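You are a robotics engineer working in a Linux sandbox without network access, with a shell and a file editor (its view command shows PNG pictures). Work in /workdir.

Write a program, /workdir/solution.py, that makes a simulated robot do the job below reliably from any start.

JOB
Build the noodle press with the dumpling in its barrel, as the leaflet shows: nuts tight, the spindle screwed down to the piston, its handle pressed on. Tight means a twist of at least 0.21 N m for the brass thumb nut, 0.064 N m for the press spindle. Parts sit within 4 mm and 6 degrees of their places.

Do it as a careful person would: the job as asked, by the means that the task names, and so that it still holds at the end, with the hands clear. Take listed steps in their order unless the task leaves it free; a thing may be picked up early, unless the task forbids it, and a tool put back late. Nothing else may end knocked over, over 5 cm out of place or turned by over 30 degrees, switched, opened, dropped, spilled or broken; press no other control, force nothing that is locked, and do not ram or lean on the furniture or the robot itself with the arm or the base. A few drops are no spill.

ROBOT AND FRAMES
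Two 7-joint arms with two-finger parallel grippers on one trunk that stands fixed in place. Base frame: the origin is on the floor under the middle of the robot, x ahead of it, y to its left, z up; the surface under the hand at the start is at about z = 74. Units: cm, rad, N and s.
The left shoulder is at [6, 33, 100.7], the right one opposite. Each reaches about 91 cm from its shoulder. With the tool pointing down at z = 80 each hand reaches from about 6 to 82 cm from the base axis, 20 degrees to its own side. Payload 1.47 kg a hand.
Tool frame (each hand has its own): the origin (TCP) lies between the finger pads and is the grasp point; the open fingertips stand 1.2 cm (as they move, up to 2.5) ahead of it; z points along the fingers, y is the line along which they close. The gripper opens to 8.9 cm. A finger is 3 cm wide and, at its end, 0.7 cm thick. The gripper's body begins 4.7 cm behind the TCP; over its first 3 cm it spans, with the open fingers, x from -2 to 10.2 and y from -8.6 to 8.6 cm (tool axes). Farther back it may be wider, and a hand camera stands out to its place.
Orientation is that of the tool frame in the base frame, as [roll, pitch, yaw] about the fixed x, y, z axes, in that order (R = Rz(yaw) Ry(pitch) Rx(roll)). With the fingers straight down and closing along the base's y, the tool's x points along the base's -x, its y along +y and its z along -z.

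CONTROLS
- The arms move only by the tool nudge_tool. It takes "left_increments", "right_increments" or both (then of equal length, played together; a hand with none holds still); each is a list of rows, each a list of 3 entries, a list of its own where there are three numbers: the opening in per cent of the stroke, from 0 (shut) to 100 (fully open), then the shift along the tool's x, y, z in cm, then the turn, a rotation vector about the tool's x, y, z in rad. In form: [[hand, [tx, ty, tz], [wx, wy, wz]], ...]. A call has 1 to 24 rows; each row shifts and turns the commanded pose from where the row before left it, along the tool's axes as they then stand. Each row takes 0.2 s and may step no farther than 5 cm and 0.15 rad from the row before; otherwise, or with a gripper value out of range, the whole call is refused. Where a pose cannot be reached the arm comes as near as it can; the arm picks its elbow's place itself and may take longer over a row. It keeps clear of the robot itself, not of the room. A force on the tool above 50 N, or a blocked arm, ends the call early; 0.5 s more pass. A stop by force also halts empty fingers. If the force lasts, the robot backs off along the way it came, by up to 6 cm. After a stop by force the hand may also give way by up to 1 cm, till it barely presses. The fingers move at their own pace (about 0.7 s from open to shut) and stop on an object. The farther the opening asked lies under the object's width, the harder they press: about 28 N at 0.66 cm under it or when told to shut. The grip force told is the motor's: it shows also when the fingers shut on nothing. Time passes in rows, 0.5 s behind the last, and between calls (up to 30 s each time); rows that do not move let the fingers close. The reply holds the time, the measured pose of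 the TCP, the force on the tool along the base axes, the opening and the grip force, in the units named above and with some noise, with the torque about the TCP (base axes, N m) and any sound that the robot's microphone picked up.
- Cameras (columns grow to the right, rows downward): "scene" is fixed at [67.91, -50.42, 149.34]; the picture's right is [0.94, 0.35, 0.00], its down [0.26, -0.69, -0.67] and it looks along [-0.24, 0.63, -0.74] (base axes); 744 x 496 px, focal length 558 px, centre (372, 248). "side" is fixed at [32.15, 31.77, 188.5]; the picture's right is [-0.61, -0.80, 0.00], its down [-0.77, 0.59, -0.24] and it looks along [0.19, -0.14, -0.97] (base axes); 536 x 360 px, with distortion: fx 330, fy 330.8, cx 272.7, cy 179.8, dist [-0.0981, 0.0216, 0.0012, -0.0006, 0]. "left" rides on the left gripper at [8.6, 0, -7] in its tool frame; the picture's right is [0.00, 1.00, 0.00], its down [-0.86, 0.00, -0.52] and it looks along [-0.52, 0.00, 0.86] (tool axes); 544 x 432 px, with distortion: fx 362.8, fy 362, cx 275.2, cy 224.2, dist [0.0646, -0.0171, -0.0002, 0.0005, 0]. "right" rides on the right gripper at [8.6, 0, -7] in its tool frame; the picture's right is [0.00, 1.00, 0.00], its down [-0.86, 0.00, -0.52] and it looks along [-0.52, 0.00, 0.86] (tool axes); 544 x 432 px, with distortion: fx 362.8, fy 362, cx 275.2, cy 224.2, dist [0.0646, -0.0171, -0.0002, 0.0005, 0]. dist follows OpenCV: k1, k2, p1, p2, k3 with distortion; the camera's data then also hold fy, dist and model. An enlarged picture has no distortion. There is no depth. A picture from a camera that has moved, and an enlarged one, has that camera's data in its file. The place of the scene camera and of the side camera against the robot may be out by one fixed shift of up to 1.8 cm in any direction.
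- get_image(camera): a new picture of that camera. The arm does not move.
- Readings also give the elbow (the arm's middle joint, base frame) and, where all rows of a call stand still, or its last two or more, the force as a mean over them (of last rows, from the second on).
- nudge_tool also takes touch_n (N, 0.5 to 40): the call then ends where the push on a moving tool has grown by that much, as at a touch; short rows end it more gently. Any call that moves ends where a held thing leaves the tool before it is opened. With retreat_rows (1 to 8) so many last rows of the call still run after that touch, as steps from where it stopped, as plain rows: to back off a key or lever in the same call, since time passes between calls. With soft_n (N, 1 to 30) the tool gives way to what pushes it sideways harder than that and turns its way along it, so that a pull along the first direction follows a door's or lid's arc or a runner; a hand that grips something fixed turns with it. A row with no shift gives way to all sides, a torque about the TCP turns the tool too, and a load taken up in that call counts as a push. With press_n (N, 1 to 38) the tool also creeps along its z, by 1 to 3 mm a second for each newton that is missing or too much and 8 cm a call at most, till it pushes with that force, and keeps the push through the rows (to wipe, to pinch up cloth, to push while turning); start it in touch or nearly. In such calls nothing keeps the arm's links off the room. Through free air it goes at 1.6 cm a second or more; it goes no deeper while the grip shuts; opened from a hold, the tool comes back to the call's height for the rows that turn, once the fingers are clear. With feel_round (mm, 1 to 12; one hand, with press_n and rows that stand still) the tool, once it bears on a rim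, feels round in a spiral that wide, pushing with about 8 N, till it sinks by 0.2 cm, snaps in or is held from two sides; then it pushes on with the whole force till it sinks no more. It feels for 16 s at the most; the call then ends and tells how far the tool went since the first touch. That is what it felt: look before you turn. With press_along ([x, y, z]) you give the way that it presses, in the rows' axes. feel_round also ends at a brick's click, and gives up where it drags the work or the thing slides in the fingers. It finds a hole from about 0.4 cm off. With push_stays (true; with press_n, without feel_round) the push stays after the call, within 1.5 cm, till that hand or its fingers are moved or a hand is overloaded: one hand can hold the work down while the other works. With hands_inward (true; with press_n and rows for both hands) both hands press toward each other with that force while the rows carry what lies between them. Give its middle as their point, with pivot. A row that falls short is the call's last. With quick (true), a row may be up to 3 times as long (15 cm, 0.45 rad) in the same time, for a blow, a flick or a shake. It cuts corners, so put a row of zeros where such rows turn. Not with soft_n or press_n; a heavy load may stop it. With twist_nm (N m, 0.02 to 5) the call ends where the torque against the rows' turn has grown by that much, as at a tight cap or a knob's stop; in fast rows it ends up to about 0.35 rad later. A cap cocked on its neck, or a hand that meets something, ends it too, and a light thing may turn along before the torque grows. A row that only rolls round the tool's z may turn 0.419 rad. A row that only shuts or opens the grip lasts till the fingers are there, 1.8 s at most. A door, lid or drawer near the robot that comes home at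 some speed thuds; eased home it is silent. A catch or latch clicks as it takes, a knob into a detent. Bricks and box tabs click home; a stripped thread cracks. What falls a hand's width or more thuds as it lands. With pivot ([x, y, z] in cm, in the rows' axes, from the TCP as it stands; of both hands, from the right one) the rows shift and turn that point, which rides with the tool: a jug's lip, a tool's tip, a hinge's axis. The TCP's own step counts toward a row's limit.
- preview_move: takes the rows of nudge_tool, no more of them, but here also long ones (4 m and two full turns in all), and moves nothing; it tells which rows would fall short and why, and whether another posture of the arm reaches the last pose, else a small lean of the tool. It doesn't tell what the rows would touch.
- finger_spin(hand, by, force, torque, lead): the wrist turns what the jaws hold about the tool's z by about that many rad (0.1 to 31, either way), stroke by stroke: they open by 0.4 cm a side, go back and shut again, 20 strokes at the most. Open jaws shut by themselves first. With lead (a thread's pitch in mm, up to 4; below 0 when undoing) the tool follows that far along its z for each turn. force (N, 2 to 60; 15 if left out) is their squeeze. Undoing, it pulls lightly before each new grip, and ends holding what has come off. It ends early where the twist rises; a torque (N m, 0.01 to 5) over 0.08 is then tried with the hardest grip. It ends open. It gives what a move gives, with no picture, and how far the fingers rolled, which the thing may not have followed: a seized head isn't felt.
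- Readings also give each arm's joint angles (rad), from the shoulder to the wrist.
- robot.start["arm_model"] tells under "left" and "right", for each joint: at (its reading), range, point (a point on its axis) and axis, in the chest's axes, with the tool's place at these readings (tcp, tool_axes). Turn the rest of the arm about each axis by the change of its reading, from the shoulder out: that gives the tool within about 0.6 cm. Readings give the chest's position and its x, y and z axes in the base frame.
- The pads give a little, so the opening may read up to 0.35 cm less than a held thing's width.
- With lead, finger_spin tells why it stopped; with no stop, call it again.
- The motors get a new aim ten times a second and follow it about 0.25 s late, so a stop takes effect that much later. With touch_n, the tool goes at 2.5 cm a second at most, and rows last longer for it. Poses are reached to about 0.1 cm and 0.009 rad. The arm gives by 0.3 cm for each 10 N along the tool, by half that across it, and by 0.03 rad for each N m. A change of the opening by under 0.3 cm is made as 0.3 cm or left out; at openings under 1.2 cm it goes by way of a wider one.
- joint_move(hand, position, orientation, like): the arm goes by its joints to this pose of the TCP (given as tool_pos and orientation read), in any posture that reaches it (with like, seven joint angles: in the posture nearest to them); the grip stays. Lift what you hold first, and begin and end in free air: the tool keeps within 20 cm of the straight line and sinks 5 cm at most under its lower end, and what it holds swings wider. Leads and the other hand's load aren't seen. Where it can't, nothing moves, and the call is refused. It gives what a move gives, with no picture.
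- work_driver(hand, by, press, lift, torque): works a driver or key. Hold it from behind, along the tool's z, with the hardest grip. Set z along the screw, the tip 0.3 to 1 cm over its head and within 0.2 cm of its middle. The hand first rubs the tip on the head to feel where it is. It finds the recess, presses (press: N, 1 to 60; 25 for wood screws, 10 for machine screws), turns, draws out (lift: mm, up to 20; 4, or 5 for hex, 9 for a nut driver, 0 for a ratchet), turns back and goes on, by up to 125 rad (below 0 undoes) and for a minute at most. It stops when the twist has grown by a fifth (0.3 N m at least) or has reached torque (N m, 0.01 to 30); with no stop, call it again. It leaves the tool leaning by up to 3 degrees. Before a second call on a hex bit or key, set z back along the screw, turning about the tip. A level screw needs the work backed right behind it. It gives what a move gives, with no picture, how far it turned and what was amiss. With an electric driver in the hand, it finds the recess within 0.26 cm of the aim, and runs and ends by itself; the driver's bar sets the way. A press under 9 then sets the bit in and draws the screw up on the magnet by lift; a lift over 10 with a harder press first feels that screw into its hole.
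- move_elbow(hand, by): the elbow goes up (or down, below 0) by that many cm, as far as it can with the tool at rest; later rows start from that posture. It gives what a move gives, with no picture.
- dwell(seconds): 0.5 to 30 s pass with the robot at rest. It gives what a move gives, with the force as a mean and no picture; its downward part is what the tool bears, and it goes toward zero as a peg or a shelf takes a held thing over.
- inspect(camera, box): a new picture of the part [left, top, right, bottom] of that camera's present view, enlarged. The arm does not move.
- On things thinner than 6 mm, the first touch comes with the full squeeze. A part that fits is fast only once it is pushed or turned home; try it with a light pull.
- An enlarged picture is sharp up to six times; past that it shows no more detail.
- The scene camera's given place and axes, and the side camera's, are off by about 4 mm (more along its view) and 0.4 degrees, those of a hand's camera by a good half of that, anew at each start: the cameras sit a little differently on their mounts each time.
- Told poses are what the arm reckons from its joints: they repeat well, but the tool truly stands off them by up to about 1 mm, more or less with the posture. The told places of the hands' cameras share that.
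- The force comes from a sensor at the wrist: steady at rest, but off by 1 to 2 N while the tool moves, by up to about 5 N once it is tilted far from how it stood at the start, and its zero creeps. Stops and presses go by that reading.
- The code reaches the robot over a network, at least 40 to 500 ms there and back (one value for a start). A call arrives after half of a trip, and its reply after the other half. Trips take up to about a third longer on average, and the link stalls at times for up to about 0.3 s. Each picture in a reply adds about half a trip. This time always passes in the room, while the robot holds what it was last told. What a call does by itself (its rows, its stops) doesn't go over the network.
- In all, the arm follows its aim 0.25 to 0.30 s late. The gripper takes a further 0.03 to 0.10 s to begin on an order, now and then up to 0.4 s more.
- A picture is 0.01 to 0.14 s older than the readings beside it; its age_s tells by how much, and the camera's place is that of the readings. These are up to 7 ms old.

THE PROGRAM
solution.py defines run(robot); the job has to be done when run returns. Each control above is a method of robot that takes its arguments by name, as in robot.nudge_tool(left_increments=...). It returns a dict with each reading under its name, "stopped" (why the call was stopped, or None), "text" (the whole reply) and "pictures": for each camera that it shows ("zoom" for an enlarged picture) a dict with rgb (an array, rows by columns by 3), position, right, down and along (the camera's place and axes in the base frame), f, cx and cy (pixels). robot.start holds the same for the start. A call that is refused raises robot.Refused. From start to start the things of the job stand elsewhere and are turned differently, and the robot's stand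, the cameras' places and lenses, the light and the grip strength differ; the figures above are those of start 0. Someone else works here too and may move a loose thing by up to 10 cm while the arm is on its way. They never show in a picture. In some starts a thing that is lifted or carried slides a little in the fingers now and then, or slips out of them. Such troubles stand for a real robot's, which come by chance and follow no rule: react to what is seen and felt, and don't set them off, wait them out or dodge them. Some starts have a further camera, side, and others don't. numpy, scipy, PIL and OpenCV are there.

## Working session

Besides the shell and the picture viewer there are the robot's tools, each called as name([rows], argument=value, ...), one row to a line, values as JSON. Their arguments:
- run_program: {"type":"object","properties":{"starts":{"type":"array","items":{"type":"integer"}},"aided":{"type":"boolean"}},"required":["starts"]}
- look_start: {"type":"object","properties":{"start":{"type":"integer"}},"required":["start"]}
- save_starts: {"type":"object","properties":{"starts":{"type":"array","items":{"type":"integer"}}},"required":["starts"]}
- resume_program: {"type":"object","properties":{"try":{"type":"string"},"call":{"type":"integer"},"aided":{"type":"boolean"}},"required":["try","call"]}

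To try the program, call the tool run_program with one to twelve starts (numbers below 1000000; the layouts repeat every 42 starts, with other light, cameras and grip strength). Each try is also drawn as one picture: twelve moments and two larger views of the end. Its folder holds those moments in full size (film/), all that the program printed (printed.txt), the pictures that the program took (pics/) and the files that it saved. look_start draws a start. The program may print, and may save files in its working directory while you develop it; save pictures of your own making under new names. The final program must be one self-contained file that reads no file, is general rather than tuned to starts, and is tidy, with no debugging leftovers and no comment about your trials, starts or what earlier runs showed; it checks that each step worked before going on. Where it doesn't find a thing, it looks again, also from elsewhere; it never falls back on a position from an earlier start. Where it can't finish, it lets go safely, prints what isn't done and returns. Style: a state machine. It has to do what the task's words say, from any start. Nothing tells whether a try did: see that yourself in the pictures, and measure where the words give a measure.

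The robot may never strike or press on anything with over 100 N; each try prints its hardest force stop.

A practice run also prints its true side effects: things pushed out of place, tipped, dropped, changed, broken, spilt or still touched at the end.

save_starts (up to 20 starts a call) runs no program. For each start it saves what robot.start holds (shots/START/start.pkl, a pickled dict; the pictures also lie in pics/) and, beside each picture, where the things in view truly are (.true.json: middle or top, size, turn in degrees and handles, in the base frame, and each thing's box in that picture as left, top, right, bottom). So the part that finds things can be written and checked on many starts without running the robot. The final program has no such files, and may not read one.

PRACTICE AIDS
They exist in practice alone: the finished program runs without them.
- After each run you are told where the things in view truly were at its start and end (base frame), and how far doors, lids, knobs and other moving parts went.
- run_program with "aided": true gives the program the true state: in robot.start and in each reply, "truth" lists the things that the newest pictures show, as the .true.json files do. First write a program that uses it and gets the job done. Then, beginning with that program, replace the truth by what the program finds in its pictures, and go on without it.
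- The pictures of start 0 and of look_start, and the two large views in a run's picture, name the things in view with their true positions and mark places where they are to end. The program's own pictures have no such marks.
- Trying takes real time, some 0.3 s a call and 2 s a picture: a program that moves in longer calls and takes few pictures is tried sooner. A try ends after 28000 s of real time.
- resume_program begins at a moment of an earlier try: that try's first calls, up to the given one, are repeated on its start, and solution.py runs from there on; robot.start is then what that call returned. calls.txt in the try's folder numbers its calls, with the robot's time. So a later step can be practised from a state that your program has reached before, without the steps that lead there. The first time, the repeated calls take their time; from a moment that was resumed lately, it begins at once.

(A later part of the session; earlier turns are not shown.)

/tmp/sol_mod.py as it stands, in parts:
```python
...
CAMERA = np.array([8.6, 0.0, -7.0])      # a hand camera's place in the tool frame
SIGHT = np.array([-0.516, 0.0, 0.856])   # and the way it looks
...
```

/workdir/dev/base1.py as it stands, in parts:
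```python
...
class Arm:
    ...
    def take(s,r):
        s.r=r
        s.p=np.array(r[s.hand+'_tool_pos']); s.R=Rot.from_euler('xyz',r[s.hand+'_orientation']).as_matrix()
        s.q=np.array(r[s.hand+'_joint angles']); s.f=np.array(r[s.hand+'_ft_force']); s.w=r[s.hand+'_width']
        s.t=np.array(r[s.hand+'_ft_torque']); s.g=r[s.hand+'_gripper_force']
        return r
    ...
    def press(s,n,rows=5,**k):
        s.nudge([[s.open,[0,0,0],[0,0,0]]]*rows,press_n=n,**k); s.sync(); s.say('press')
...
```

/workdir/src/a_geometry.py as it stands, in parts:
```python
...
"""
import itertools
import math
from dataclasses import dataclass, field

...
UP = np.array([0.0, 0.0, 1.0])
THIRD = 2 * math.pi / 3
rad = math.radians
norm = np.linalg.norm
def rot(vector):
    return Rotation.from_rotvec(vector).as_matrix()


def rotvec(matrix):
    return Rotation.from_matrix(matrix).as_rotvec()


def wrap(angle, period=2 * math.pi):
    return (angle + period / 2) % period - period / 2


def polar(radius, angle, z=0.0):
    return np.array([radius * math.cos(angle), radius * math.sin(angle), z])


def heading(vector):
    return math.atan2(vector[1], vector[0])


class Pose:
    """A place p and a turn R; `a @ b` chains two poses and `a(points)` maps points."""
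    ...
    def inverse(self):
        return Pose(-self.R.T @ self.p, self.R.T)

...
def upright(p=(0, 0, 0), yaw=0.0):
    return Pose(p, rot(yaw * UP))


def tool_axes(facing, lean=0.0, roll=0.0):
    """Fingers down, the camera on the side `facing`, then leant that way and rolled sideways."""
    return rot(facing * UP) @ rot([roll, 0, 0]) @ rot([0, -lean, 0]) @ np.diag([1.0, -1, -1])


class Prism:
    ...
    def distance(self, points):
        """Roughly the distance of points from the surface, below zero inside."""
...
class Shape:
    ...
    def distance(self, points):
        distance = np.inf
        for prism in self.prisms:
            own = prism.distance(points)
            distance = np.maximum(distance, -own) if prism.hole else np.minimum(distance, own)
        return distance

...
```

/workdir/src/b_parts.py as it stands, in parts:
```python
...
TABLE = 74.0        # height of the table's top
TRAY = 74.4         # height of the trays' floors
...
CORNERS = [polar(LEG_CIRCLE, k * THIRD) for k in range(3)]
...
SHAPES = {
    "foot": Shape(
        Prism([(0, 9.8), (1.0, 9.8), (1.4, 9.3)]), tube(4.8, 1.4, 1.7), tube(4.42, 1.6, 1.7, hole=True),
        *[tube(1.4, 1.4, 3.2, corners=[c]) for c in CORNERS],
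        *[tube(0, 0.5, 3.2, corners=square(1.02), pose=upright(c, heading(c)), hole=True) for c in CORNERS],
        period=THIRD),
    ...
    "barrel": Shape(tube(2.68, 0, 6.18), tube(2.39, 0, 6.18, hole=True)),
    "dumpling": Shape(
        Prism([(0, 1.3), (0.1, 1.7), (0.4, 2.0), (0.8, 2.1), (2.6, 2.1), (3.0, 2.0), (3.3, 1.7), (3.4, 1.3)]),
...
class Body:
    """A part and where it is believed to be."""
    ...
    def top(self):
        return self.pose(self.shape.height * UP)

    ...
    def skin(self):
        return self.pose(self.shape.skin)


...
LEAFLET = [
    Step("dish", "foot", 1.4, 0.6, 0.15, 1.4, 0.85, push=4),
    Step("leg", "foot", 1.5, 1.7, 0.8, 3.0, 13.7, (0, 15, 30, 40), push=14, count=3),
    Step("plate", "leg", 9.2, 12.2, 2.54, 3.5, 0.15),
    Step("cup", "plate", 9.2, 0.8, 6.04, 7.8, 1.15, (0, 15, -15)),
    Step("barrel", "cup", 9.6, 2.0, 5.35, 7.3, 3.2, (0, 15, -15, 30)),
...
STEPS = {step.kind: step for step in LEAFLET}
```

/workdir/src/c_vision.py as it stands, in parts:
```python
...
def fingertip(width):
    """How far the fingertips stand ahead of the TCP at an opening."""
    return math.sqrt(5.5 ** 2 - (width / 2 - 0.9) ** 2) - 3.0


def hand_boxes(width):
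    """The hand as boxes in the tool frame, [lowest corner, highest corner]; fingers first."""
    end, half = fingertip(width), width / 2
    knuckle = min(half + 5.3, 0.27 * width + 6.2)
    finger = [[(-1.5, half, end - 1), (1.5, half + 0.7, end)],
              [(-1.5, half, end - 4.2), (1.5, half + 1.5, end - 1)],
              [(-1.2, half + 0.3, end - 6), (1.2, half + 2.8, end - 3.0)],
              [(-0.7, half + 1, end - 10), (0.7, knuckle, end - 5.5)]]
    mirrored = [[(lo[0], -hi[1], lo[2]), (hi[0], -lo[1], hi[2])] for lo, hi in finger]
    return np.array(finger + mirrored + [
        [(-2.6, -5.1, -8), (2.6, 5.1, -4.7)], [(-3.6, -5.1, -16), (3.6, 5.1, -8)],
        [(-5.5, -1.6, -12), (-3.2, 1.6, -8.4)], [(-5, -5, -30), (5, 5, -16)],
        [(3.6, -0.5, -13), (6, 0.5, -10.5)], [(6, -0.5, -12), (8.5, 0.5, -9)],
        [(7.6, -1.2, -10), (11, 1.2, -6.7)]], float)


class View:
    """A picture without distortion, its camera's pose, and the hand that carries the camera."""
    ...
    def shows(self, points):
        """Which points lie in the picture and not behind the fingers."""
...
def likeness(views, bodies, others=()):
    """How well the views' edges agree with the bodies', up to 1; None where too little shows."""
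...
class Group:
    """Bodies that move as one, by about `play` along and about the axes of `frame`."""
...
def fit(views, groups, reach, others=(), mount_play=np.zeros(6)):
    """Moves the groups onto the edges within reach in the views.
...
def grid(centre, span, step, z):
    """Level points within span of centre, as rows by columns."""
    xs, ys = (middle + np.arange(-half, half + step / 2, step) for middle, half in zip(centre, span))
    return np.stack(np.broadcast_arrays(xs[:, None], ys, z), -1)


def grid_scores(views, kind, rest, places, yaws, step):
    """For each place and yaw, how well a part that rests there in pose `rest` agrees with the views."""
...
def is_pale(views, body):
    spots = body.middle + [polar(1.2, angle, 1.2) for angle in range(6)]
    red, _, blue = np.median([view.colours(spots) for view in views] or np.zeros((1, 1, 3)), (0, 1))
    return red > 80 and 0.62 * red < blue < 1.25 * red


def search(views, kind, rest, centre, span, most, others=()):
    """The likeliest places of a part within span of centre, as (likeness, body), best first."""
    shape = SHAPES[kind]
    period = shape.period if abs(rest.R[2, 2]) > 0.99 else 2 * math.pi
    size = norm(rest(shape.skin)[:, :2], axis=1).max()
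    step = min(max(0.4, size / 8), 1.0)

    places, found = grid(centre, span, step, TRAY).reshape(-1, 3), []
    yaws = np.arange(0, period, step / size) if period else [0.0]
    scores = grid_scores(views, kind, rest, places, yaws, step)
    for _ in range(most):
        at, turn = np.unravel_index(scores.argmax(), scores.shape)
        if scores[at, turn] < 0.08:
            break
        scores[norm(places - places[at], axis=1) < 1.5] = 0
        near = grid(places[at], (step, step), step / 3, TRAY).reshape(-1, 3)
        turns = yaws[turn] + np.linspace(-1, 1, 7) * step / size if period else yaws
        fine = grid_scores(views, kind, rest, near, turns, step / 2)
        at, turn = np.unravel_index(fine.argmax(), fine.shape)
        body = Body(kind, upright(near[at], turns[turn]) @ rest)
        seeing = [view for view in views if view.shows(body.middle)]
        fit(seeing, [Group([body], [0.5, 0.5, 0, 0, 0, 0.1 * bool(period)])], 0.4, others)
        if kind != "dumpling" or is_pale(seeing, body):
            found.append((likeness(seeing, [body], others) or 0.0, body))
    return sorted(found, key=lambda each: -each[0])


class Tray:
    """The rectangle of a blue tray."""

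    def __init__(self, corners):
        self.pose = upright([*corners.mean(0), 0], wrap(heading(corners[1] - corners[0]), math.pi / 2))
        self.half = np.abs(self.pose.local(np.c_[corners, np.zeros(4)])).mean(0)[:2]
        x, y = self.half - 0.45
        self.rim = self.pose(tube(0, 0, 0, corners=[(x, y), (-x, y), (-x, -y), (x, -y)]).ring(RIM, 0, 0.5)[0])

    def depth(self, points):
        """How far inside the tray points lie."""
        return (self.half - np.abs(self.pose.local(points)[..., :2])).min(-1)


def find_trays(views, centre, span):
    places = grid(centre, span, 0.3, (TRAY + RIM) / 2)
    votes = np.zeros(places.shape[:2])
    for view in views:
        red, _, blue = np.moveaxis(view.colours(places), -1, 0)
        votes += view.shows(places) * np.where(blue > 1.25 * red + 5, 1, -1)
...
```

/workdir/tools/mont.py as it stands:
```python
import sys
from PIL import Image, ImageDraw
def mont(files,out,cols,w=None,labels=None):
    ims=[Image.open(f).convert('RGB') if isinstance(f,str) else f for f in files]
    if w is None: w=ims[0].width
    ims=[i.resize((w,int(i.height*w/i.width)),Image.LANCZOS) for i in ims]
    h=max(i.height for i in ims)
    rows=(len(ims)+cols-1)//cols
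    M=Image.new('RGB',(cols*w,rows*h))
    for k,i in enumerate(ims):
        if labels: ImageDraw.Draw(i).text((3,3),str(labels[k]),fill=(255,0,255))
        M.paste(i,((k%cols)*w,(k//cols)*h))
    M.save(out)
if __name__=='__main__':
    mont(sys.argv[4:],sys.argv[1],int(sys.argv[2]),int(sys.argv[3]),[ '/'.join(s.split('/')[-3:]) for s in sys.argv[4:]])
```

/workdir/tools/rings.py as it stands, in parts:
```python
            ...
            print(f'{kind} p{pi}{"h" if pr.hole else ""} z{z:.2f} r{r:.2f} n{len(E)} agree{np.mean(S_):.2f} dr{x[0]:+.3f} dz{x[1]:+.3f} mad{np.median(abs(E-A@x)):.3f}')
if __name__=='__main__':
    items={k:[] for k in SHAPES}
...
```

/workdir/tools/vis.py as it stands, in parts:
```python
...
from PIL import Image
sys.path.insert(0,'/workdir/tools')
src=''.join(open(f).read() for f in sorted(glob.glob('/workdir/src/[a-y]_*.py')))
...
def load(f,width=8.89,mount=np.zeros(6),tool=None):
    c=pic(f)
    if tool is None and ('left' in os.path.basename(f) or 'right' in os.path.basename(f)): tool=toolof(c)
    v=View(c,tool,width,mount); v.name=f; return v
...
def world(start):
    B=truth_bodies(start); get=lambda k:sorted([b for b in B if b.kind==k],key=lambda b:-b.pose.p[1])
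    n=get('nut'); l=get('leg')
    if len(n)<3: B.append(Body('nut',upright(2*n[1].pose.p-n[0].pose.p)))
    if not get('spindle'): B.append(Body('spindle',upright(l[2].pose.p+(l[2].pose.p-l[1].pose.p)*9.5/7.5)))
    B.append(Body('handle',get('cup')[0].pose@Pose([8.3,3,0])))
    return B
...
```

```bash
cd /workdir; cat > src/d_arm.py <<'EOF'


# -------------------------------------------------------------------------------- arms

STROKE = 8.89   # the fingers' widest opening
STILL = [0.0, 0.0, 0.0]


class Trouble(Exception):
    """Something did not go as planned."""


class Link:
    """The robot and its latest reply."""

    def __init__(self, robot):
        self.robot, self.reply = robot, robot.start

    def call(self, control, **arguments):
        try:
            self.reply = getattr(self.robot, control)(**arguments)
        except self.robot.Refused as refusal:
            raise Trouble(f"{control} was refused: {refusal}") from refusal
        return self.reply


class Arm:
    """One arm with its hand, its camera and the part that it holds."""

    def __init__(self, link, hand):
        self.link, self.hand, self.side = link, hand, 1 if hand == "left" else -1
        start = link.robot.start
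        chest, model = Pose(start["chest position"], np.array(start["chest axes"]).T), start["arm_model"][hand]
        self.zero, self.pivots = np.array(model["at"]), chest(model["point"])
        self.axes = np.array(model["axis"]) @ chest.R.T / norm(model["axis"], axis=1, keepdims=True)
        self.tool = chest @ Pose(model["tcp"], np.array(model["tool_axes"]).T)
        self.shoulder = self.pivots[0]
        self.parking = Pose([*(self.shoulder + polar(46, self.side * 0.6))[:2], 110], tool_axes(self.side * 0.6))
        self.mount = np.zeros(6)    # the correction of the camera's pose
        self.asked = STROKE
        self.load = None            # the held Body
        self.hold = None            # and its pose in the tool frame

    def reading(self, name):
        return self.link.reply[f"{self.hand}_{name}"]

    @property
    def pose(self):
        return Pose(self.reading("tool_pos"), Rotation.from_euler("xyz", self.reading("orientation")).as_matrix())

    @property
    def width(self):
        return self.reading("width")

    def azimuth(self, point):
        return heading(point - self.shoulder)

    def turn(self, pose):
        """The side that the camera is on, from straight away from the shoulder."""
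        return wrap(Pose(R=pose.R * [1, -1, -1]).yaw - self.azimuth(pose.p))

    def joints(self, poses):
        """Joint angles with the elbow up for tool poses; not a number where there are none."""
        p, R = np.array([pose.p for pose in poses]), np.array([pose.R for pose in poses])
        q = np.array([[-self.side * self.azimuth(pose.p), 0.2, 0, 1.8, 0, 1.2, self.side * self.turn(pose)]
                      for pose in poses])
        for _ in range(16):
            turned, shift, lines = np.tile(np.eye(3), (len(q), 1, 1)), np.zeros((len(q), 3)), []
            for pivot, axis, angles in zip(self.pivots, self.axes, (q - self.zero).T):
                pivot, axis = turned @ pivot + shift, turned @ axis
                spin = rot(axis * angles[:, None])
                turned, shift = spin @ turned, np.einsum("nij,nj->ni", spin, shift - pivot) + pivot
                lines.append((pivot, axis))
            reached = turned @ self.tool.p + shift
            error = np.c_[(p - reached) / 30, rotvec(R @ (turned @ self.tool.R).transpose(0, 2, 1))]
            solved = norm(error, axis=1) < 0.004
            if solved.all():
                break
            rates = np.stack([np.c_[np.cross(axis, reached - pivot) / 30, axis] for pivot, axis in lines], 1)
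            rates[:, 2] = 0
            change = np.linalg.solve(rates @ rates.transpose(0, 2, 1) + 3e-4 * np.eye(7), rates @ error[..., None])
            q += change[..., 0] / np.maximum(1, np.abs(change).max(1) / 0.4)
        return np.where(solved[:, None], q, np.nan)

    def slack(self, poses):
        """How far the joints stay from awkward angles at tool poses; below zero where they do not."""
        q = self.joints(poses).T
        return np.nan_to_num(np.min([q[3] - 0.62, 1.5 - np.abs(q[4]), q[5] - 0.2, 2.75 - np.abs(q[6])], 0), nan=-1)

    def between(self, a, b, step=4.0):
        """Poses from a to b, a row apart, turning the way round that the wrist can."""
        yaw = self.turn(b) - self.turn(a) + wrap(self.azimuth(b.p) - self.azimuth(a.p))
        rest = rotvec(a.R.T @ rot(-yaw * UP) @ b.R)
        count = max(1, math.ceil(max(norm(b.p - a.p) / step, (abs(yaw) + norm(rest)) / 0.14)))
        return [Pose(a.p + t * (b.p - a.p), rot(t * yaw * UP) @ a.R @ rot(t * rest))
                for t in np.arange(1, count + 1) / count]

    def call(self, control, **arguments):
        """Works a control, keeps track of the load, and tells whether the call was cut short."""
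        reply = self.link.call(control, **arguments)
        if self.load:
            self.load.pose = self.pose @ self.hold
        return bool(reply["stopped"])

    def nudge(self, steps, **options):
        """Plays (shift, turn) steps; tells whether they were cut short."""
        rows = [[100 * self.asked / STROKE, list(map(float, shift)), list(map(float, turn))] for shift, turn in steps]
        return any(self.call("nudge_tool", **{f"{self.hand}_increments": rows[k:k + 24]}, **options)
                   for k in range(0, len(rows), 24))

    def follow(self, poses, **options):
        steps = [a.inverse() @ b for a, b in zip([self.pose, *poses], poses)]
        return self.nudge([(step.p, rotvec(step.R)) for step in steps], **options)

    def move(self, *goals, step=4.0):
        """Goes through the goals in straight lines, and makes sure that it got there."""
        stops = [self.pose, *goals]
        stopped = self.follow([pose for a, b in zip(stops, goals) for pose in self.between(a, b, step)])
        for _ in range(2):
            miss = self.pose.inverse() @ goals[-1]
            if norm(miss.p) < 0.25 and norm(rotvec(miss.R)) < 0.02:
                return
            if stopped or norm(miss.p) > 4:
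                break
            stopped = self.follow(self.between(self.pose, goals[-1], 1.0))
        if stopped or norm(miss.p) > 1:
            raise Trouble(f"the {self.hand} hand fell short: {self.link.reply['stopped']}")

    def creep(self, shift, touch, step):
        """Shifts the hand until it meets a force; tells whether it did."""
        return self.follow(self.between(self.pose, self.pose + shift, step), touch_n=touch)

    def press_down(self, force, rows, **options):
        self.nudge([(STILL, STILL)] * rows, press_n=force, press_along=(-UP @ self.pose.R).tolist(), **options)

    def grip(self, width):
        self.asked = min(max(float(width), 0.0), STROKE)
        self.nudge([(STILL, STILL)])

    def take(self, body):
        self.load, self.hold = body, self.pose.inverse() @ body.pose

    def unwind(self):
        """Goes to the parking place by the joints, which brings the elbow up."""
        self.move(self.pose + max(0, self.parking.p[2] - self.pose.p[2]) * UP)
        self.call("joint_move", hand=self.hand, position=self.parking.p.tolist(),
                  orientation=Rotation.from_matrix(self.parking.R).as_euler("xyz").tolist(),
                  like=self.joints([self.parking])[0].tolist())

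    def view(self):
        """The view in the latest reply."""
        return View(self.link.reply["pictures"][self.hand], self.pose, self.width, self.mount)

    def look(self):
        self.call("get_image", camera=self.hand)
        return self.view()

    def viewpoint(self, target, turn, lean, distance):
        """The tool pose from which the camera looks at target."""
        R = tool_axes(self.azimuth(target) + rad(turn), rad(lean))
        return Pose(target - R @ (CAMERA + distance * SIGHT), R)
EOF
cat > src/e_plan.py <<'EOF'


# ---------------------------------------------------------------------------- planning

SAFE = 2.2   # the gap that a travelling hand keeps to everything


class Scene:
    """What is known to stand on the table."""

    def __init__(self):
        self.trays = []
        self.loose = []     # parts that are still to be built in
        self.press = []     # the foot, and the parts on it in their order
        self.holders = []

    @property
    def bodies(self):
        return self.loose + self.press + self.holders

    def built(self, kind):
        return [body for body in self.press if body.kind == kind]

    def floor(self, point):
        return TRAY if any(tray.depth(point) > 0 for tray in self.trays) else TABLE

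    def obstacles(self, *but):
        """Points on all but some bodies, on the trays' rims, and on the leaflet that leans behind them."""
        points = [body.skin for body in self.bodies if body not in but]
        for tray in self.trays:
            sheet = grid((15, 0), (15, 40), 2.0, 0).reshape(-1, 3)
            sheet = np.c_[tray.half[0] + 2.5 + 0.45 * sheet[:, 0], sheet[:, 1], TABLE + sheet[:, 0]]
            points += [tray.rim, tray.pose(sheet)]
        return np.concatenate(points or [np.zeros((1, 3))])

    def guides(self, step):
        """The bodies that the step's next part goes on or in."""
        guides, number = self.built(step.guide), len(self.built(step.kind))
        return guides[number:number + 1] if len(guides) == step.count else guides

    def place(self, step):
        """Where the step's next part is let go."""
        foot, guides = self.press[0].pose, self.guides(step)
        number = len(self.built(step.kind))
        middle, yaw = np.mean([guide.top for guide in guides], 0), foot.yaw
        if step.kind == "leg":
            middle, yaw = foot(CORNERS[number]), yaw + number * THIRD
        elif len(guides) == 3:
            yaw += np.mean([wrap(heading(leg.top - middle) - yaw, THIRD) for leg in guides])
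        return upright([*middle[:2], foot.p[2] + step.seat], yaw)

    def spots(self, part):
        """Free places on the trays where a part can be put down, nearest to the press first."""
        places = np.concatenate([tray.pose(grid((0, 0), tray.half - part.shape.radius - 2, 2.5, TRAY).reshape(-1, 3))
                                 for tray in self.trays])
        for body in self.bodies:
            if body is not part:
                places = places[norm((places - body.middle)[:, :2], axis=1) > body.shape.radius + part.shape.radius + 3]
        return sorted(places, key=lambda place: norm(place - self.press[0].pose.p))


def clearance(points, tool, width):
    """The gap between a hand and the nearest of some points, up to 3 cm."""
    boxes, local = hand_boxes(width), tool.local(points)
    local = local[((local > boxes.min((0, 1)) - 3) & (local < boxes.max((0, 1)) + 3)).all(1)]
    outside = np.maximum(boxes[:, 0, None] - local, local - boxes[:, 1, None])
    return norm(np.maximum(outside, 0), axis=-1).min(initial=3.0)


def lowest(tool, width):
    """The height of a hand's lowest corner."""
    boxes = hand_boxes(width)
    return tool.p[2] + (boxes * tool.R[2]).min(1).sum(1).min()


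def route(arm, goal, scene):
    """Poses that take an arm and its load up, across and down to goal, clear of everything."""
    start, points = arm.pose, scene.obstacles(arm.load)

    def gap(tool):
        gaps = [clearance(points, tool, arm.width), lowest(tool, arm.width) - TRAY]
        if arm.load:
            shape, pose = arm.load.shape, tool @ arm.hold
            local = pose.local(points)
            local = local[((local > shape.skin.min(0) - 3) & (local < shape.skin.max(0) + 3)).all(1)]
            gaps += [shape.distance(local).min(initial=3.0), pose(shape.skin)[:, 2].min() - TRAY]
        return min(gaps)

    @functools.cache
    def passable(a, b):
        poses = [a, *arm.between(a, b)]
        if norm((a.p - b.p)[:2]) < 1 and norm(rotvec(a.R.T @ b.R)) < 0.1:
            margin = min(gap(a), gap(b), SAFE) - 0.4
        else:
            margin = SAFE
        return all(gap(pose) >= margin for pose in poses) and (arm.slack(poses[1:]) > -0.15).all()

    rises = (0, 2, 5, 9, 13, 18, 24)
    line = arm.between(start, goal, 1.0)
    middle = line[len(line) // 2]
    inward = polar(1, arm.azimuth(middle.p) + math.pi)
    vias = [[middle + pull * inward + (z - middle.p[2]) * UP] for pull in (0, 10, 20) for z in (96, 102, 107, 113)]
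    ways = [[first, *via, last, goal] for first, via, last in itertools.product(
        [start + rise * UP for rise in rises], [[], *vias], [goal + rise * UP for rise in rises])]
    for way in sorted(ways, key=lambda way: norm(np.diff([pose.p for pose in [start, *way]], axis=0), axis=1).sum()):
        if all(map(passable, [start, *way], way)):
            return way
    raise Trouble(f"the {arm.hand} hand finds no free way")


@dataclass
class Grasp:
    """A tool pose in a part's frame. Grasps of one family hold the part alike."""
    pose: Pose
    lean: float
    facing: float
    family: tuple
    back: float     # how far along its axis the hand comes in

    def near(self, pose):
        """The tool pose before the hand comes in on a part in that pose."""
        return pose @ self.pose @ Pose(-self.back * UP)


def grasps(step, leans):
    """The ways to hold a step's part."""
    shape, reach = SHAPES[step.kind], fingertip(step.width)
    period = 90 if step.kind == "leg" else round(math.degrees(shape.period)) or 15
    facings = {"plate": range(30, 360, 60), "handle": (90, 270)}.get(step.kind, range(0, 360, 15))
    inset = min(1.5, (shape.height - step.tips) / 2)
    for lean, facing in itertools.product(leans, facings):
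        R = tool_axes(rad(facing), rad(lean))
        pads = (step.tips - inset * R[2, 2] + 1.5 * abs(R[2, 0])) * UP
        if step.kind == "plate":
            pads = pads + polar(3.93, rad(facing + (90 if facing % 120 == 90 else -90)))
        elif step.kind == "dish":
            R = tool_axes(rad(facing), roll=-math.copysign(DISH_WALL, lean))
            pads = polar(4.55, heading(-R[:, 2]), step.tips) - inset * R[:, 2]
        yield Grasp(Pose(pads - (reach - inset) * R[:, 2], R), lean, rad(facing), (lean, facing % period),
                    shape.height - step.tips + 2.5)


def easiest(arm, step, pose, points, above):
    """For each family, the arm's easiest (cost, grasp) on a part in a pose, also when that far above it."""
    options, best = list(grasps(step, step.leans)), {}
    tools = [[pose @ grasp.pose, grasp.near(pose), pose @ grasp.pose + above * UP] for grasp in options]
    slacks = arm.slack(sum(tools, [])).reshape(-1, 3).min(1)
    for grasp, (tool, near, _), slack in zip(options, tools, slacks):
        if slack > 0:
            gap = min(clearance(points, each, step.opening) for each in (tool, near))
            cost = (abs(grasp.lean) / 30 + 3 * max(0.5 - slack, 0) + 2 * max(1.2 - gap, 0)
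                    + 0.15 * abs(arm.turn(tool)) + 0.01 * norm(tool.p - arm.shoulder))
            if gap > 0.15 and cost < best.get(grasp.family, (math.inf,))[0]:
                best[grasp.family] = (cost, grasp)
    return best


@dataclass
class Plan:
    """An arm takes a part with one grasp, so that it has the other where it lets go."""
    arm: Arm
    take: Grasp
    put: Grasp
    spot: Pose = None   # where the part is put down for the other arm; None: it goes on the press

    def tool(self, place):
        """The tool pose that brings the held part to a place."""
        return place @ upright(yaw=self.put.facing - self.take.facing) @ self.arm.hold.inverse()


def plan_for(arms, step, part, scene):
    """The easiest way to get a part to the press, by way of a free spot if no arm reaches both."""
    def pairs(takes, puts):
        return [(takes[arm][family][0] + puts[arm][family][0], arm, takes[arm][family][1], puts[arm][family][1])
                for arm in takes for family in takes[arm].keys() & puts[arm].keys()]

    def options(pose, above):
        return {arm: easiest(arm, step, pose, points, above) for arm in arms}

    points, place = scene.obstacles(part), scene.place(step)
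    over = max(body.top[2] for body in scene.press) + SAFE - place.p[2] if step.kind != "leg" else 6
    takes, puts = options(part.pose, 6), options(place, over)
    if direct := pairs(takes, puts):
        return Plan(*min(direct, key=lambda pair: pair[0])[1:])
    for spot in scene.spots(part)[:40:2] if step.kind not in ("leg", "spindle") else ():
        spot = upright(spot, part.pose.yaw)
        there = options(spot, 6)
        if pairs(there, puts) and (first := pairs(takes, there)):
            return Plan(*min(first, key=lambda pair: pair[0])[1:], spot)
    raise Trouble(f"no hand can bring the {step.kind} to the press")


def plan_strokes(arms, step, pose, points):
    """The arm that turns a threaded part the farthest in a stroke, and its grasps from start to end."""
    for lean in (0, 5, 10, 15):
        runs = []
        for arm in arms:
            options = sorted(grasps(step, [lean]), key=lambda grasp: -arm.turn(pose @ grasp.pose))
            tools = [pose @ grasp.pose for grasp in options]
            slacks = np.minimum(arm.slack(tools), arm.slack([grasp.near(pose) for grasp in options]))
            usable = [slack > 0 and clearance(points, tool, step.opening) > 0.5 for slack, tool in zip(slacks, tools)]
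            runs += [(arm, [grasp for _, grasp in run])
                     for good, run in itertools.groupby(zip(usable, options), lambda each: each[0]) if good]
        arm, run = max(runs, key=lambda each: len(each[1]), default=(None, []))
        if len(run) > 5:
            return arm, run
    raise Trouble(f"no hand can turn the {step.kind}")
EOF
sed -i 's/^import itertools/import functools\nimport itertools/; s/^from dataclasses import dataclass, field/from dataclasses import dataclass/' src/a_geometry.py
sed -i 's/^LEG_CIRCLE = 7.2    # from the press.s axis to its legs/&\nDISH_WALL = 0.55    # how far the dish'"'"'s wall leans outward/' src/b_parts.py
sed -i 's/Step("dish", "foot", 1.4, 0.6, 0.15, 1.4, 0.85, push=4)/Step("dish", "foot", 1.4, 0.6, 0.5, 1.6, 0.85, (1, -1), push=4)/' src/b_parts.py
cat > tools/plan42.py <<'EOF'
import sys; sys.path.insert(0,'/workdir/tools')
from vis import *
class FakeRobot:
    class Refused(Exception): pass
    def __init__(s,n): s.start=pickle.load(open(f'/workdir/shots/{n}/start.pkl','rb'))
def setup(n):
    B=world(n); link=Link(FakeRobot(n)); link.reply=dict(link.reply); arms=[Arm(link,h) for h in('left','right')]
    sc=Scene(); sc.press=[b for b in B if b.kind=='foot']; sc.loose=[b for b in B if b.kind!='foot']
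    f=sc.press[0].pose; f.R=rot(wrap(f.yaw,THIRD)*UP)
    legs=sorted([b for b in B if b.kind=='leg'],key=lambda b:b.pose.p[1]); ty=wrap(heading(legs[2].pose.p-legs[0].pose.p)-math.pi/2)
    for dy in (-31.4,32.5):
        P=upright([*(f.p[:2]),0],ty)@Pose([-1.4,dy,0]); sc.trays.append(Tray(P(np.array([[-16.9,-19.5,0],[16.9,-19.5,0],[16.9,19.5,0],[-16.9,19.5,0]]))[:,:2]))
    sc.holders=[Body('holder',upright([*b.pose.p[:2],TRAY])) for b in B if b.kind in('leg','spindle','sleeve')]
    return link,arms,sc
def put(arm,pose,w=None):
    r=arm.link.reply; r[arm.hand+'_tool_pos']=pose.p; r[arm.hand+'_orientation']=Rotation.from_matrix(pose.R).as_euler('xyz')
    if w is not None: r[arm.hand+'_width']=w
    if arm.load: arm.load.pose=pose@arm.hold
def go(arm,goal,sc):
    t=time.time(); a=arm.pose; way=route(arm,goal,sc); put(arm,goal)
    return f"{sum(norm(p.p-q.p) for p,q in zip([a]+way,way)):.0f}cm/{time.time()-t:.1f}s"
if __name__=='__main__':
  for n in map(int,sys.argv[1:]):
    link,arms,sc=setup(n); print('== start',n,sc.press[0].pose.p,{k:sum(b.kind==k for b in sc.loose) for k in STEPS if sum(b.kind==k for b in sc.loose)!=STEPS[k].count})
    for a in arms: put(a,a.parking)
    for step in LEAFLET:
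      for k in range(step.count):
        try:
          part=min([b for b in sc.loose if b.kind==step.kind],key=lambda b:norm(b.pose.p-sc.press[0].pose.p))
          while 1:
            t=time.time(); pl=plan_for(arms,step,part,sc); t=time.time()-t; a=pl.arm; place=pl.spot or sc.place(step)
            o=arms[a is arms[0]]; r0=go(o,o.parking,sc)
            put(a,a.pose,step.opening); r1=go(a,pl.take.near(part.pose)+4*UP,sc); put(a,part.pose@pl.take.pose,step.width); a.take(part)
            pts=sc.obstacles(part); g1=clearance(pts,a.pose,step.opening); s1=a.slack([a.pose])[0]; f1=math.degrees(a.turn(a.pose)); lo=lowest(a.pose,step.width)-TRAY
            put(a,a.pose+3.5*UP); r2=go(a,pl.tool(place)+((0 if pl.spot else step.entry)+2.5)*UP,sc); put(a,pl.tool(place))
            print(f"{step.kind:9s}{a.hand:6s}lean {pl.take.lean:3d} turn {f1:5.0f} {math.degrees(a.turn(a.pose)):5.0f} gap {g1:.1f} {clearance(pts,a.pose,step.opening):.1f} slack {s1:.2f} {a.slack([a.pose])[0]:.2f} low {lo:.2f} plan {t:.1f}s {r0} {r1} {r2}", 'RELAY %s'%place.p.round() if pl.spot else '')
            a.load=None; put(a,pl.put.near(place),step.opening)
            if not pl.spot: break
          if step.thread:
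            a,run=plan_strokes(arms,step,part.pose,sc.obstacles(part)); print('   strokes',a.hand,run[0].lean,len(run))
            part.pose=part.pose+(step.thread.home-step.seat)*UP
        except Trouble as e:
          print('!!!',step.kind,e); 
          for a in arms: a.load=None; put(a,a.parking)
          part.pose=sc.place(step)
        if step.kind=='dumpling': part.pose=part.pose+-4.6*UP
        sc.loose.remove(part); sc.press.append(part)
EOF
time python3 tools/plan42.py 0 25
```

```text
== start 0 [61.2 25.  74. ] {}
dish     left  lean   1 turn    -1     2 gap 1.2 0.4 slack 0.66 0.75 low 0.35 plan 0.1s 0cm/0.0s 26cm/0.0s 31cm/0.0s 
leg      left  lean  15 turn     7    -8 gap 2.0 3.0 slack 0.67 0.54 low 13.80 plan 0.2s 0cm/0.0s 36cm/0.0s 21cm/0.0s 
leg      left  lean  15 turn    -3   -88 gap 3.0 3.0 slack 0.42 0.84 low 13.80 plan 0.2s 0cm/0.0s 26cm/0.0s 37cm/0.0s 
leg      right lean  15 turn   -35    -0 gap 3.0 3.0 slack 0.63 0.52 low 13.80 plan 0.2s 30cm/0.0s 58cm/0.0s 39cm/0.1s 
!!! plate no hand can bring the plate to the press
cup      left  lean   0 turn    -3   -52 gap 2.8 0.7 slack 0.52 0.72 low 1.15 plan 0.2s 0cm/0.0s 32cm/0.0s 48cm/0.2s 
barrel   left  lean  15 turn    -3   -37 gap 2.4 0.7 slack 0.34 0.49 low 3.20 plan 0.3s 0cm/0.0s 55cm/0.0s 64cm/0.3s 
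dumpling left  lean   0 turn     5    -7 gap 2.0 0.5 slack 0.64 0.87 low 1.80 plan 0.2s 0cm/0.0s 55cm/0.0s 60cm/0.2s 
piston   left  lean   0 turn    -4    -7 gap 2.9 0.4 slack 0.74 0.87 low 3.10 plan 0.3s 0cm/0.0s 44cm/0.0s 51cm/0.2s 
sleeve   left  lean   0 turn    -5     7 gap 2.4 1.4 slack 0.77 0.74 low 6.00 plan 0.3s 0cm/0.0s 25cm/0.0s 32cm/0.1s 
sleeve   left  lean   0 turn     1     2 gap 2.4 1.4 slack 0.65 0.82 low 6.00 plan 0.2s 0cm/0.0s 32cm/0.0s 43cm/0.1s 
sleeve   left  lean  15 turn    -9   -30 gap 3.0 1.4 slack 0.50 0.52 low 6.00 plan 0.2s 0cm/0.0s 43cm/0.0s 36cm/0.0s 
yoke     left  lean   0 turn   -34     8 gap 3.0 2.7 slack 0.42 0.98 low 0.95 plan 0.1s 0cm/0.0s 56cm/0.0s 51cm/0.1s 
nut      left  lean   0 turn    18     7 gap 1.5 1.5 slack 0.39 0.61 low 0.30 plan 0.2s 0cm/0.0s 33cm/0.0s 41cm/0.1s 
   strokes left 0 21
nut      left  lean   0 turn    25   -43 gap 1.5 1.2 slack 0.47 0.96 low 0.30 plan 0.2s 0cm/0.0s 41cm/0.0s 44cm/0.0s 
   strokes left 0 21
nut      left  lean   0 turn    30     0 gap 1.5 1.1 slack 0.57 0.98 low 0.30 plan 0.2s 0cm/0.0s 47cm/0.0s 39cm/0.1s 
   strokes left 0 21
spindle  right lean  40 turn   -58   -17 gap 3.0 3.0 slack 0.54 0.44 low 5.10 plan 0.2s 43cm/0.0s 54cm/0.0s 52cm/0.1s 
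   strokes left 0 21
handle   left  lean   0 turn    72   -82 gap 3.0 1.2 slack 0.73 0.89 low 0.90 plan 0.0s 83cm/0.0s 36cm/0.0s 40cm/0.2s 
== start 25 [66.2 10.  74. ] {}
dish     left  lean   1 turn    -4    16 gap 2.1 0.4 slack 0.73 0.68 low 0.35 plan 0.1s 0cm/0.0s 34cm/0.0s 28cm/0.0s 
leg      right lean  40 turn   -49    28 gap 3.0 3.0 slack 0.61 0.39 low 13.80 plan 0.2s 56cm/0.0s 61cm/0.0s 20cm/0.0s 
leg      right lean  30 turn   -44   -41 gap 3.0 3.0 slack 0.63 0.58 low 13.80 plan 0.2s 0cm/0.0s 19cm/0.0s 37cm/0.0s 
leg      right lean  15 turn    -8    27 gap 3.0 3.0 slack 0.63 0.68 low 13.80 plan 0.2s 0cm/0.0s 43cm/0.0s 39cm/0.1s 
!!! plate no hand can bring the plate to the press
cup      left  lean   0 turn     3   -39 gap 3.0 0.7 slack 0.64 0.73 low 1.15 plan 0.2s 0cm/0.0s 44cm/0.0s 47cm/0.2s 
barrel   right lean   0 turn   -15     4 gap 1.3 2.2 slack 0.69 0.66 low 3.20 plan 0.4s 64cm/0.0s 41cm/0.0s 44cm/0.1s RELAY [60. -6. 74.]
barrel   left  lean   0 turn    -9   -39 gap 2.6 1.1 slack 0.62 0.69 low 3.20 plan 0.3s 60cm/0.0s 77cm/0.2s 49cm/0.2s 
dumpling right lean  30 turn   -76    40 gap 1.9 0.6 slack 0.54 0.62 low 1.80 plan 0.2s 60cm/0.0s 38cm/0.0s 60cm/0.4s 
piston   right lean  25 turn   -71    -6 gap 3.0 0.4 slack 0.51 0.47 low 3.10 plan 0.2s 0cm/0.0s 40cm/0.0s 50cm/0.2s 
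sleeve   left  lean  15 turn     4     4 gap 2.8 1.4 slack 0.52 0.65 low 6.00 plan 0.2s 75cm/0.0s 76cm/0.1s 32cm/0.1s 
sleeve   right lean  30 turn    60    19 gap 2.6 1.4 slack 0.57 0.41 low 6.00 plan 0.2s 59cm/0.0s 49cm/0.0s 43cm/0.1s 
sleeve   right lean  15 turn    51    -3 gap 3.0 1.4 slack 0.53 0.64 low 6.00 plan 0.2s 0cm/0.0s 43cm/0.0s 36cm/0.0s 
yoke     left  lean   0 turn   -30     6 gap 3.0 2.6 slack 0.56 0.52 low 0.95 plan 0.1s 67cm/0.0s 37cm/0.0s 52cm/0.1s 
nut      left  lean  20 turn    57     4 gap 1.4 1.3 slack 0.43 0.69 low 0.30 plan 0.2s 0cm/0.0s 34cm/0.0s 42cm/0.1s 
   strokes left 15 8
nut      left  lean   0 turn    32   -29 gap 1.5 1.2 slack 0.59 0.85 low 0.30 plan 0.2s 0cm/0.0s 40cm/0.0s 44cm/0.1s 
   strokes left 0 21
nut      right lean -10 turn     3   132 gap 1.6 1.2 slack 0.64 0.51 low 0.30 plan 0.2s 47cm/0.0s 45cm/0.0s 39cm/0.1s 
   strokes left 0 21
spindle  right lean  30 turn   -60    -6 gap 3.0 3.0 slack 0.66 0.54 low 5.10 plan 0.2s 0cm/0.0s 38cm/0.0s 52cm/0.1s 
   strokes left 5 10
handle   left  lean  10 turn   -90   -69 gap 2.5 1.3 slack 0.37 0.45 low 0.90 plan 0.0s 70cm/0.0s 46cm/0.0s 41cm/0.1s 
real	0m13.036s
user	0m13.083s
sys	0m0.068s
```

```bash
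cd /workdir; python3 - <<'EOF'
import re
p='src/c_vision.py'; s=open(p).read()
s=s.replace("[(3.6, -0.5, -13), (6, 0.5, -10.5)], [(6, -0.5, -12), (8.5, 0.5, -9)],","[(3.6, -0.5, -13), (7.1, 0.5, -10)], [(7.1, -0.5, -12), (8.5, 0.5, -9)],")
old=s[s.index("def search("):s.index("class Tray:")]
new='''def search(views, kind, rest, centre, span, floor, most, others):
    """The likeliest places of a part within span of centre, as (likeness, body).

    The part rests in pose `rest` on floor(places), which is not a number where it cannot be.
    """
    shape = SHAPES[kind]
    period = shape.period if abs(rest.R[2, 2]) > 0.99 else 2 * math.pi
    size = norm(rest(shape.skin)[:, :2], axis=1).max()
    step = min(max(0.4, size / 8), 1.0)
    places, found = grid(centre, span, step, 0).reshape(-1, 3), []
    places[:, 2] = floor(places)
    places = places[~np.isnan(places[:, 2])]
    yaws = np.arange(0, period, step / size) if period else [0.0]
    scores = grid_scores(views, kind, rest, places, yaws, step)
    while len(found) < most and scores.max(initial=0) > 0.08:
        at, turn = np.unravel_index(scores.argmax(), scores.shape)
        scores[norm(places - places[at], axis=1) < 1.5] = 0
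        near = grid(places[at], (step, step), step / 3, places[at, 2]).reshape(-1, 3)
        turns = yaws[turn] + np.linspace(-1, 1, 7) * step / size if period else yaws
        fine = grid_scores(views, kind, rest, near, turns, step / 2)
        at, turn = np.unravel_index(fine.argmax(), fine.shape)
        body = Body(kind, upright(near[at], turns[turn]) @ rest)
        seeing = [view for view in views if view.shows(body.middle)]
        fit(seeing, [Group([body], [0.5, 0.5, 0, 0, 0, 0.1 * bool(period)])], 0.4, others)
        score = likeness(seeing, [body], others) or 0.0
        found.append((score if kind != "dumpling" or is_pale(seeing, body) else 0.0, body))
    return found


'''
s=s.replace(old,new); open(p,'w').write(s)
p='src/e_plan.py'; s=open(p).read()
s=s.replace('''    def floor(self, point):
        return TRAY if any(tray.depth(point) > 0 for tray in self.trays) else TABLE
''','''    def depth(self, points):
        """How far inside a tray points lie."""
        return np.max([tray.depth(points) for tray in self.trays], 0)

    def is_free(self, body):
        """Whether nothing else is known to be where a body is."""
        return all(a.shape.distance(a.pose.local(b.skin)).min() > 0.15
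                   for other in self.loose + self.press if other is not body
                   and norm(other.middle - body.middle) < 25 for a, b in ((body, other), (other, body)))
''')
s=s.replace('''    points, place = scene.obstacles(part), scene.place(step)
''','''    points, place = scene.obstacles(part, *scene.built("barrel")), scene.place(step)
''')
open(p,'w').write(s)
EOF
(python3 tools/plan42.py $(seq 0 20) > /tmp/p1.txt 2>&1 & python3 tools/plan42.py $(seq 21 41) > /tmp/p2.txt 2>&1; wait); cat /tmp/p1.txt /tmp/p2.txt > /tmp/p.txt; grep -E "==|!!!|Error" /tmp/p.txt | grep -B1 -E "!!!|Error"; grep -c RELAY /tmp/p.txt; awk '/lean/{print $1,$2,$4,($0~/RELAY/?"R":"")}' /tmp/p.txt | sort | uniq -c; grep strokes /tmp/p.txt | sort | uniq -c
```

```text
== start 13 [55.5 24.9 74. ] {}
!!! leg the left hand finds no free way
--
== start 36 [49.6 15.2 74. ] {}
!!! leg the left hand finds no free way
--
== start 41 [56.2 25.  74. ] {}
!!! leg the left hand finds no free way
5
      3 barrel left -15 
     14 barrel left 0 
      5 barrel left 15 
     12 barrel right 0 
      5 barrel right 0 R
      8 barrel right 15 
     42 cup left 0 
     42 dish left 1 
     25 dumpling left 0 
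      8 dumpling left 15 
      3 dumpling right 0 
      4 dumpling right 15 
      2 dumpling right 30 
     40 handle left 0 
      2 handle left 10 
     22 leg left 0 
     29 leg left 15 
      7 leg left 30 
     28 leg right 0 
     28 leg right 15 
      7 leg right 30 
      2 leg right 40 
      6 nut left -10 
    116 nut left 0 
      2 nut left 20 
      2 nut right -10 
     34 piston left 0 
      5 piston left 15 
      1 piston right 0 
      2 piston right 25 
     42 plate left 0 
     80 sleeve left 0 
     22 sleeve left 15 
     15 sleeve right 0 
      7 sleeve right 15 
      2 sleeve right 30 
      8 spindle left 15 
      2 spindle left 30 
      4 spindle right 0 
     14 spindle right 15 
     11 spindle right 30 
      3 spindle right 40 
     42 yoke left 0 
    163    strokes left 0 21
      1    strokes left 0 22
      2    strokes left 15 8
      2    strokes left 5 10
```

```bash
cd /workdir; for s in 13 36 41; do grep -A4 "== start $s " /tmp/p.txt; done; awk '/lean/{print $1,$10}' /tmp/p.txt | sort | uniq -c | awk '$3<1.3' | head -50
```

```text
== start 13 [55.5 24.9 74. ] {}
dish     left  lean   1 turn     0     6 gap 1.4 0.4 slack 0.61 0.64 low 0.35 plan 0.1s 0cm/0.0s 27cm/0.0s 29cm/0.0s 
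!!! leg the left hand finds no free way
leg      left  lean  15 turn    14   -70 gap 2.0 3.0 slack 0.67 0.68 low 13.80 plan 0.2s 0cm/0.0s 63cm/0.0s 38cm/0.0s 
leg      right lean  15 turn   -22    15 gap 3.0 3.0 slack 0.60 0.68 low 13.80 plan 0.2s 28cm/0.0s 55cm/0.0s 39cm/0.1s 
== start 36 [49.6 15.2 74. ] {}
dish     left  lean   1 turn     3    15 gap 1.6 0.4 slack 0.56 0.52 low 0.35 plan 0.1s 0cm/0.0s 31cm/0.0s 27cm/0.0s 
!!! leg the left hand finds no free way
leg      left  lean  15 turn     8   -74 gap 3.0 3.0 slack 0.66 0.70 low 13.80 plan 0.2s 0cm/0.0s 71cm/0.0s 38cm/0.0s 
leg      right lean   0 turn   -14    14 gap 3.0 3.0 slack 0.86 0.88 low 13.80 plan 0.2s 36cm/0.0s 45cm/0.0s 41cm/0.1s 
== start 41 [56.2 25.  74. ] {}
dish     left  lean   1 turn   -13     2 gap 1.6 0.4 slack 0.73 0.69 low 0.35 plan 0.1s 0cm/0.0s 26cm/0.0s 29cm/0.0s 
!!! leg the left hand finds no free way
leg      left  lean  15 turn    14   -73 gap 2.0 3.0 slack 0.67 0.71 low 13.80 plan 0.2s 0cm/0.0s 63cm/0.0s 37cm/0.0s 
leg      right lean  15 turn   -22    12 gap 3.0 3.0 slack 0.60 0.68 low 13.80 plan 0.2s 28cm/0.0s 55cm/0.0s 39cm/0.1s 
     13 barrel 0.7
     26 barrel 1.1
     42 cup 0.7
     42 dish 0.4
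     28 dumpling 0.5
      2 dumpling 0.6
     12 dumpling 0.7
     40 handle 1.2
     40 nut 1.1
     73 nut 1.2
     42 piston 0.4
     42 plate 0.3
```

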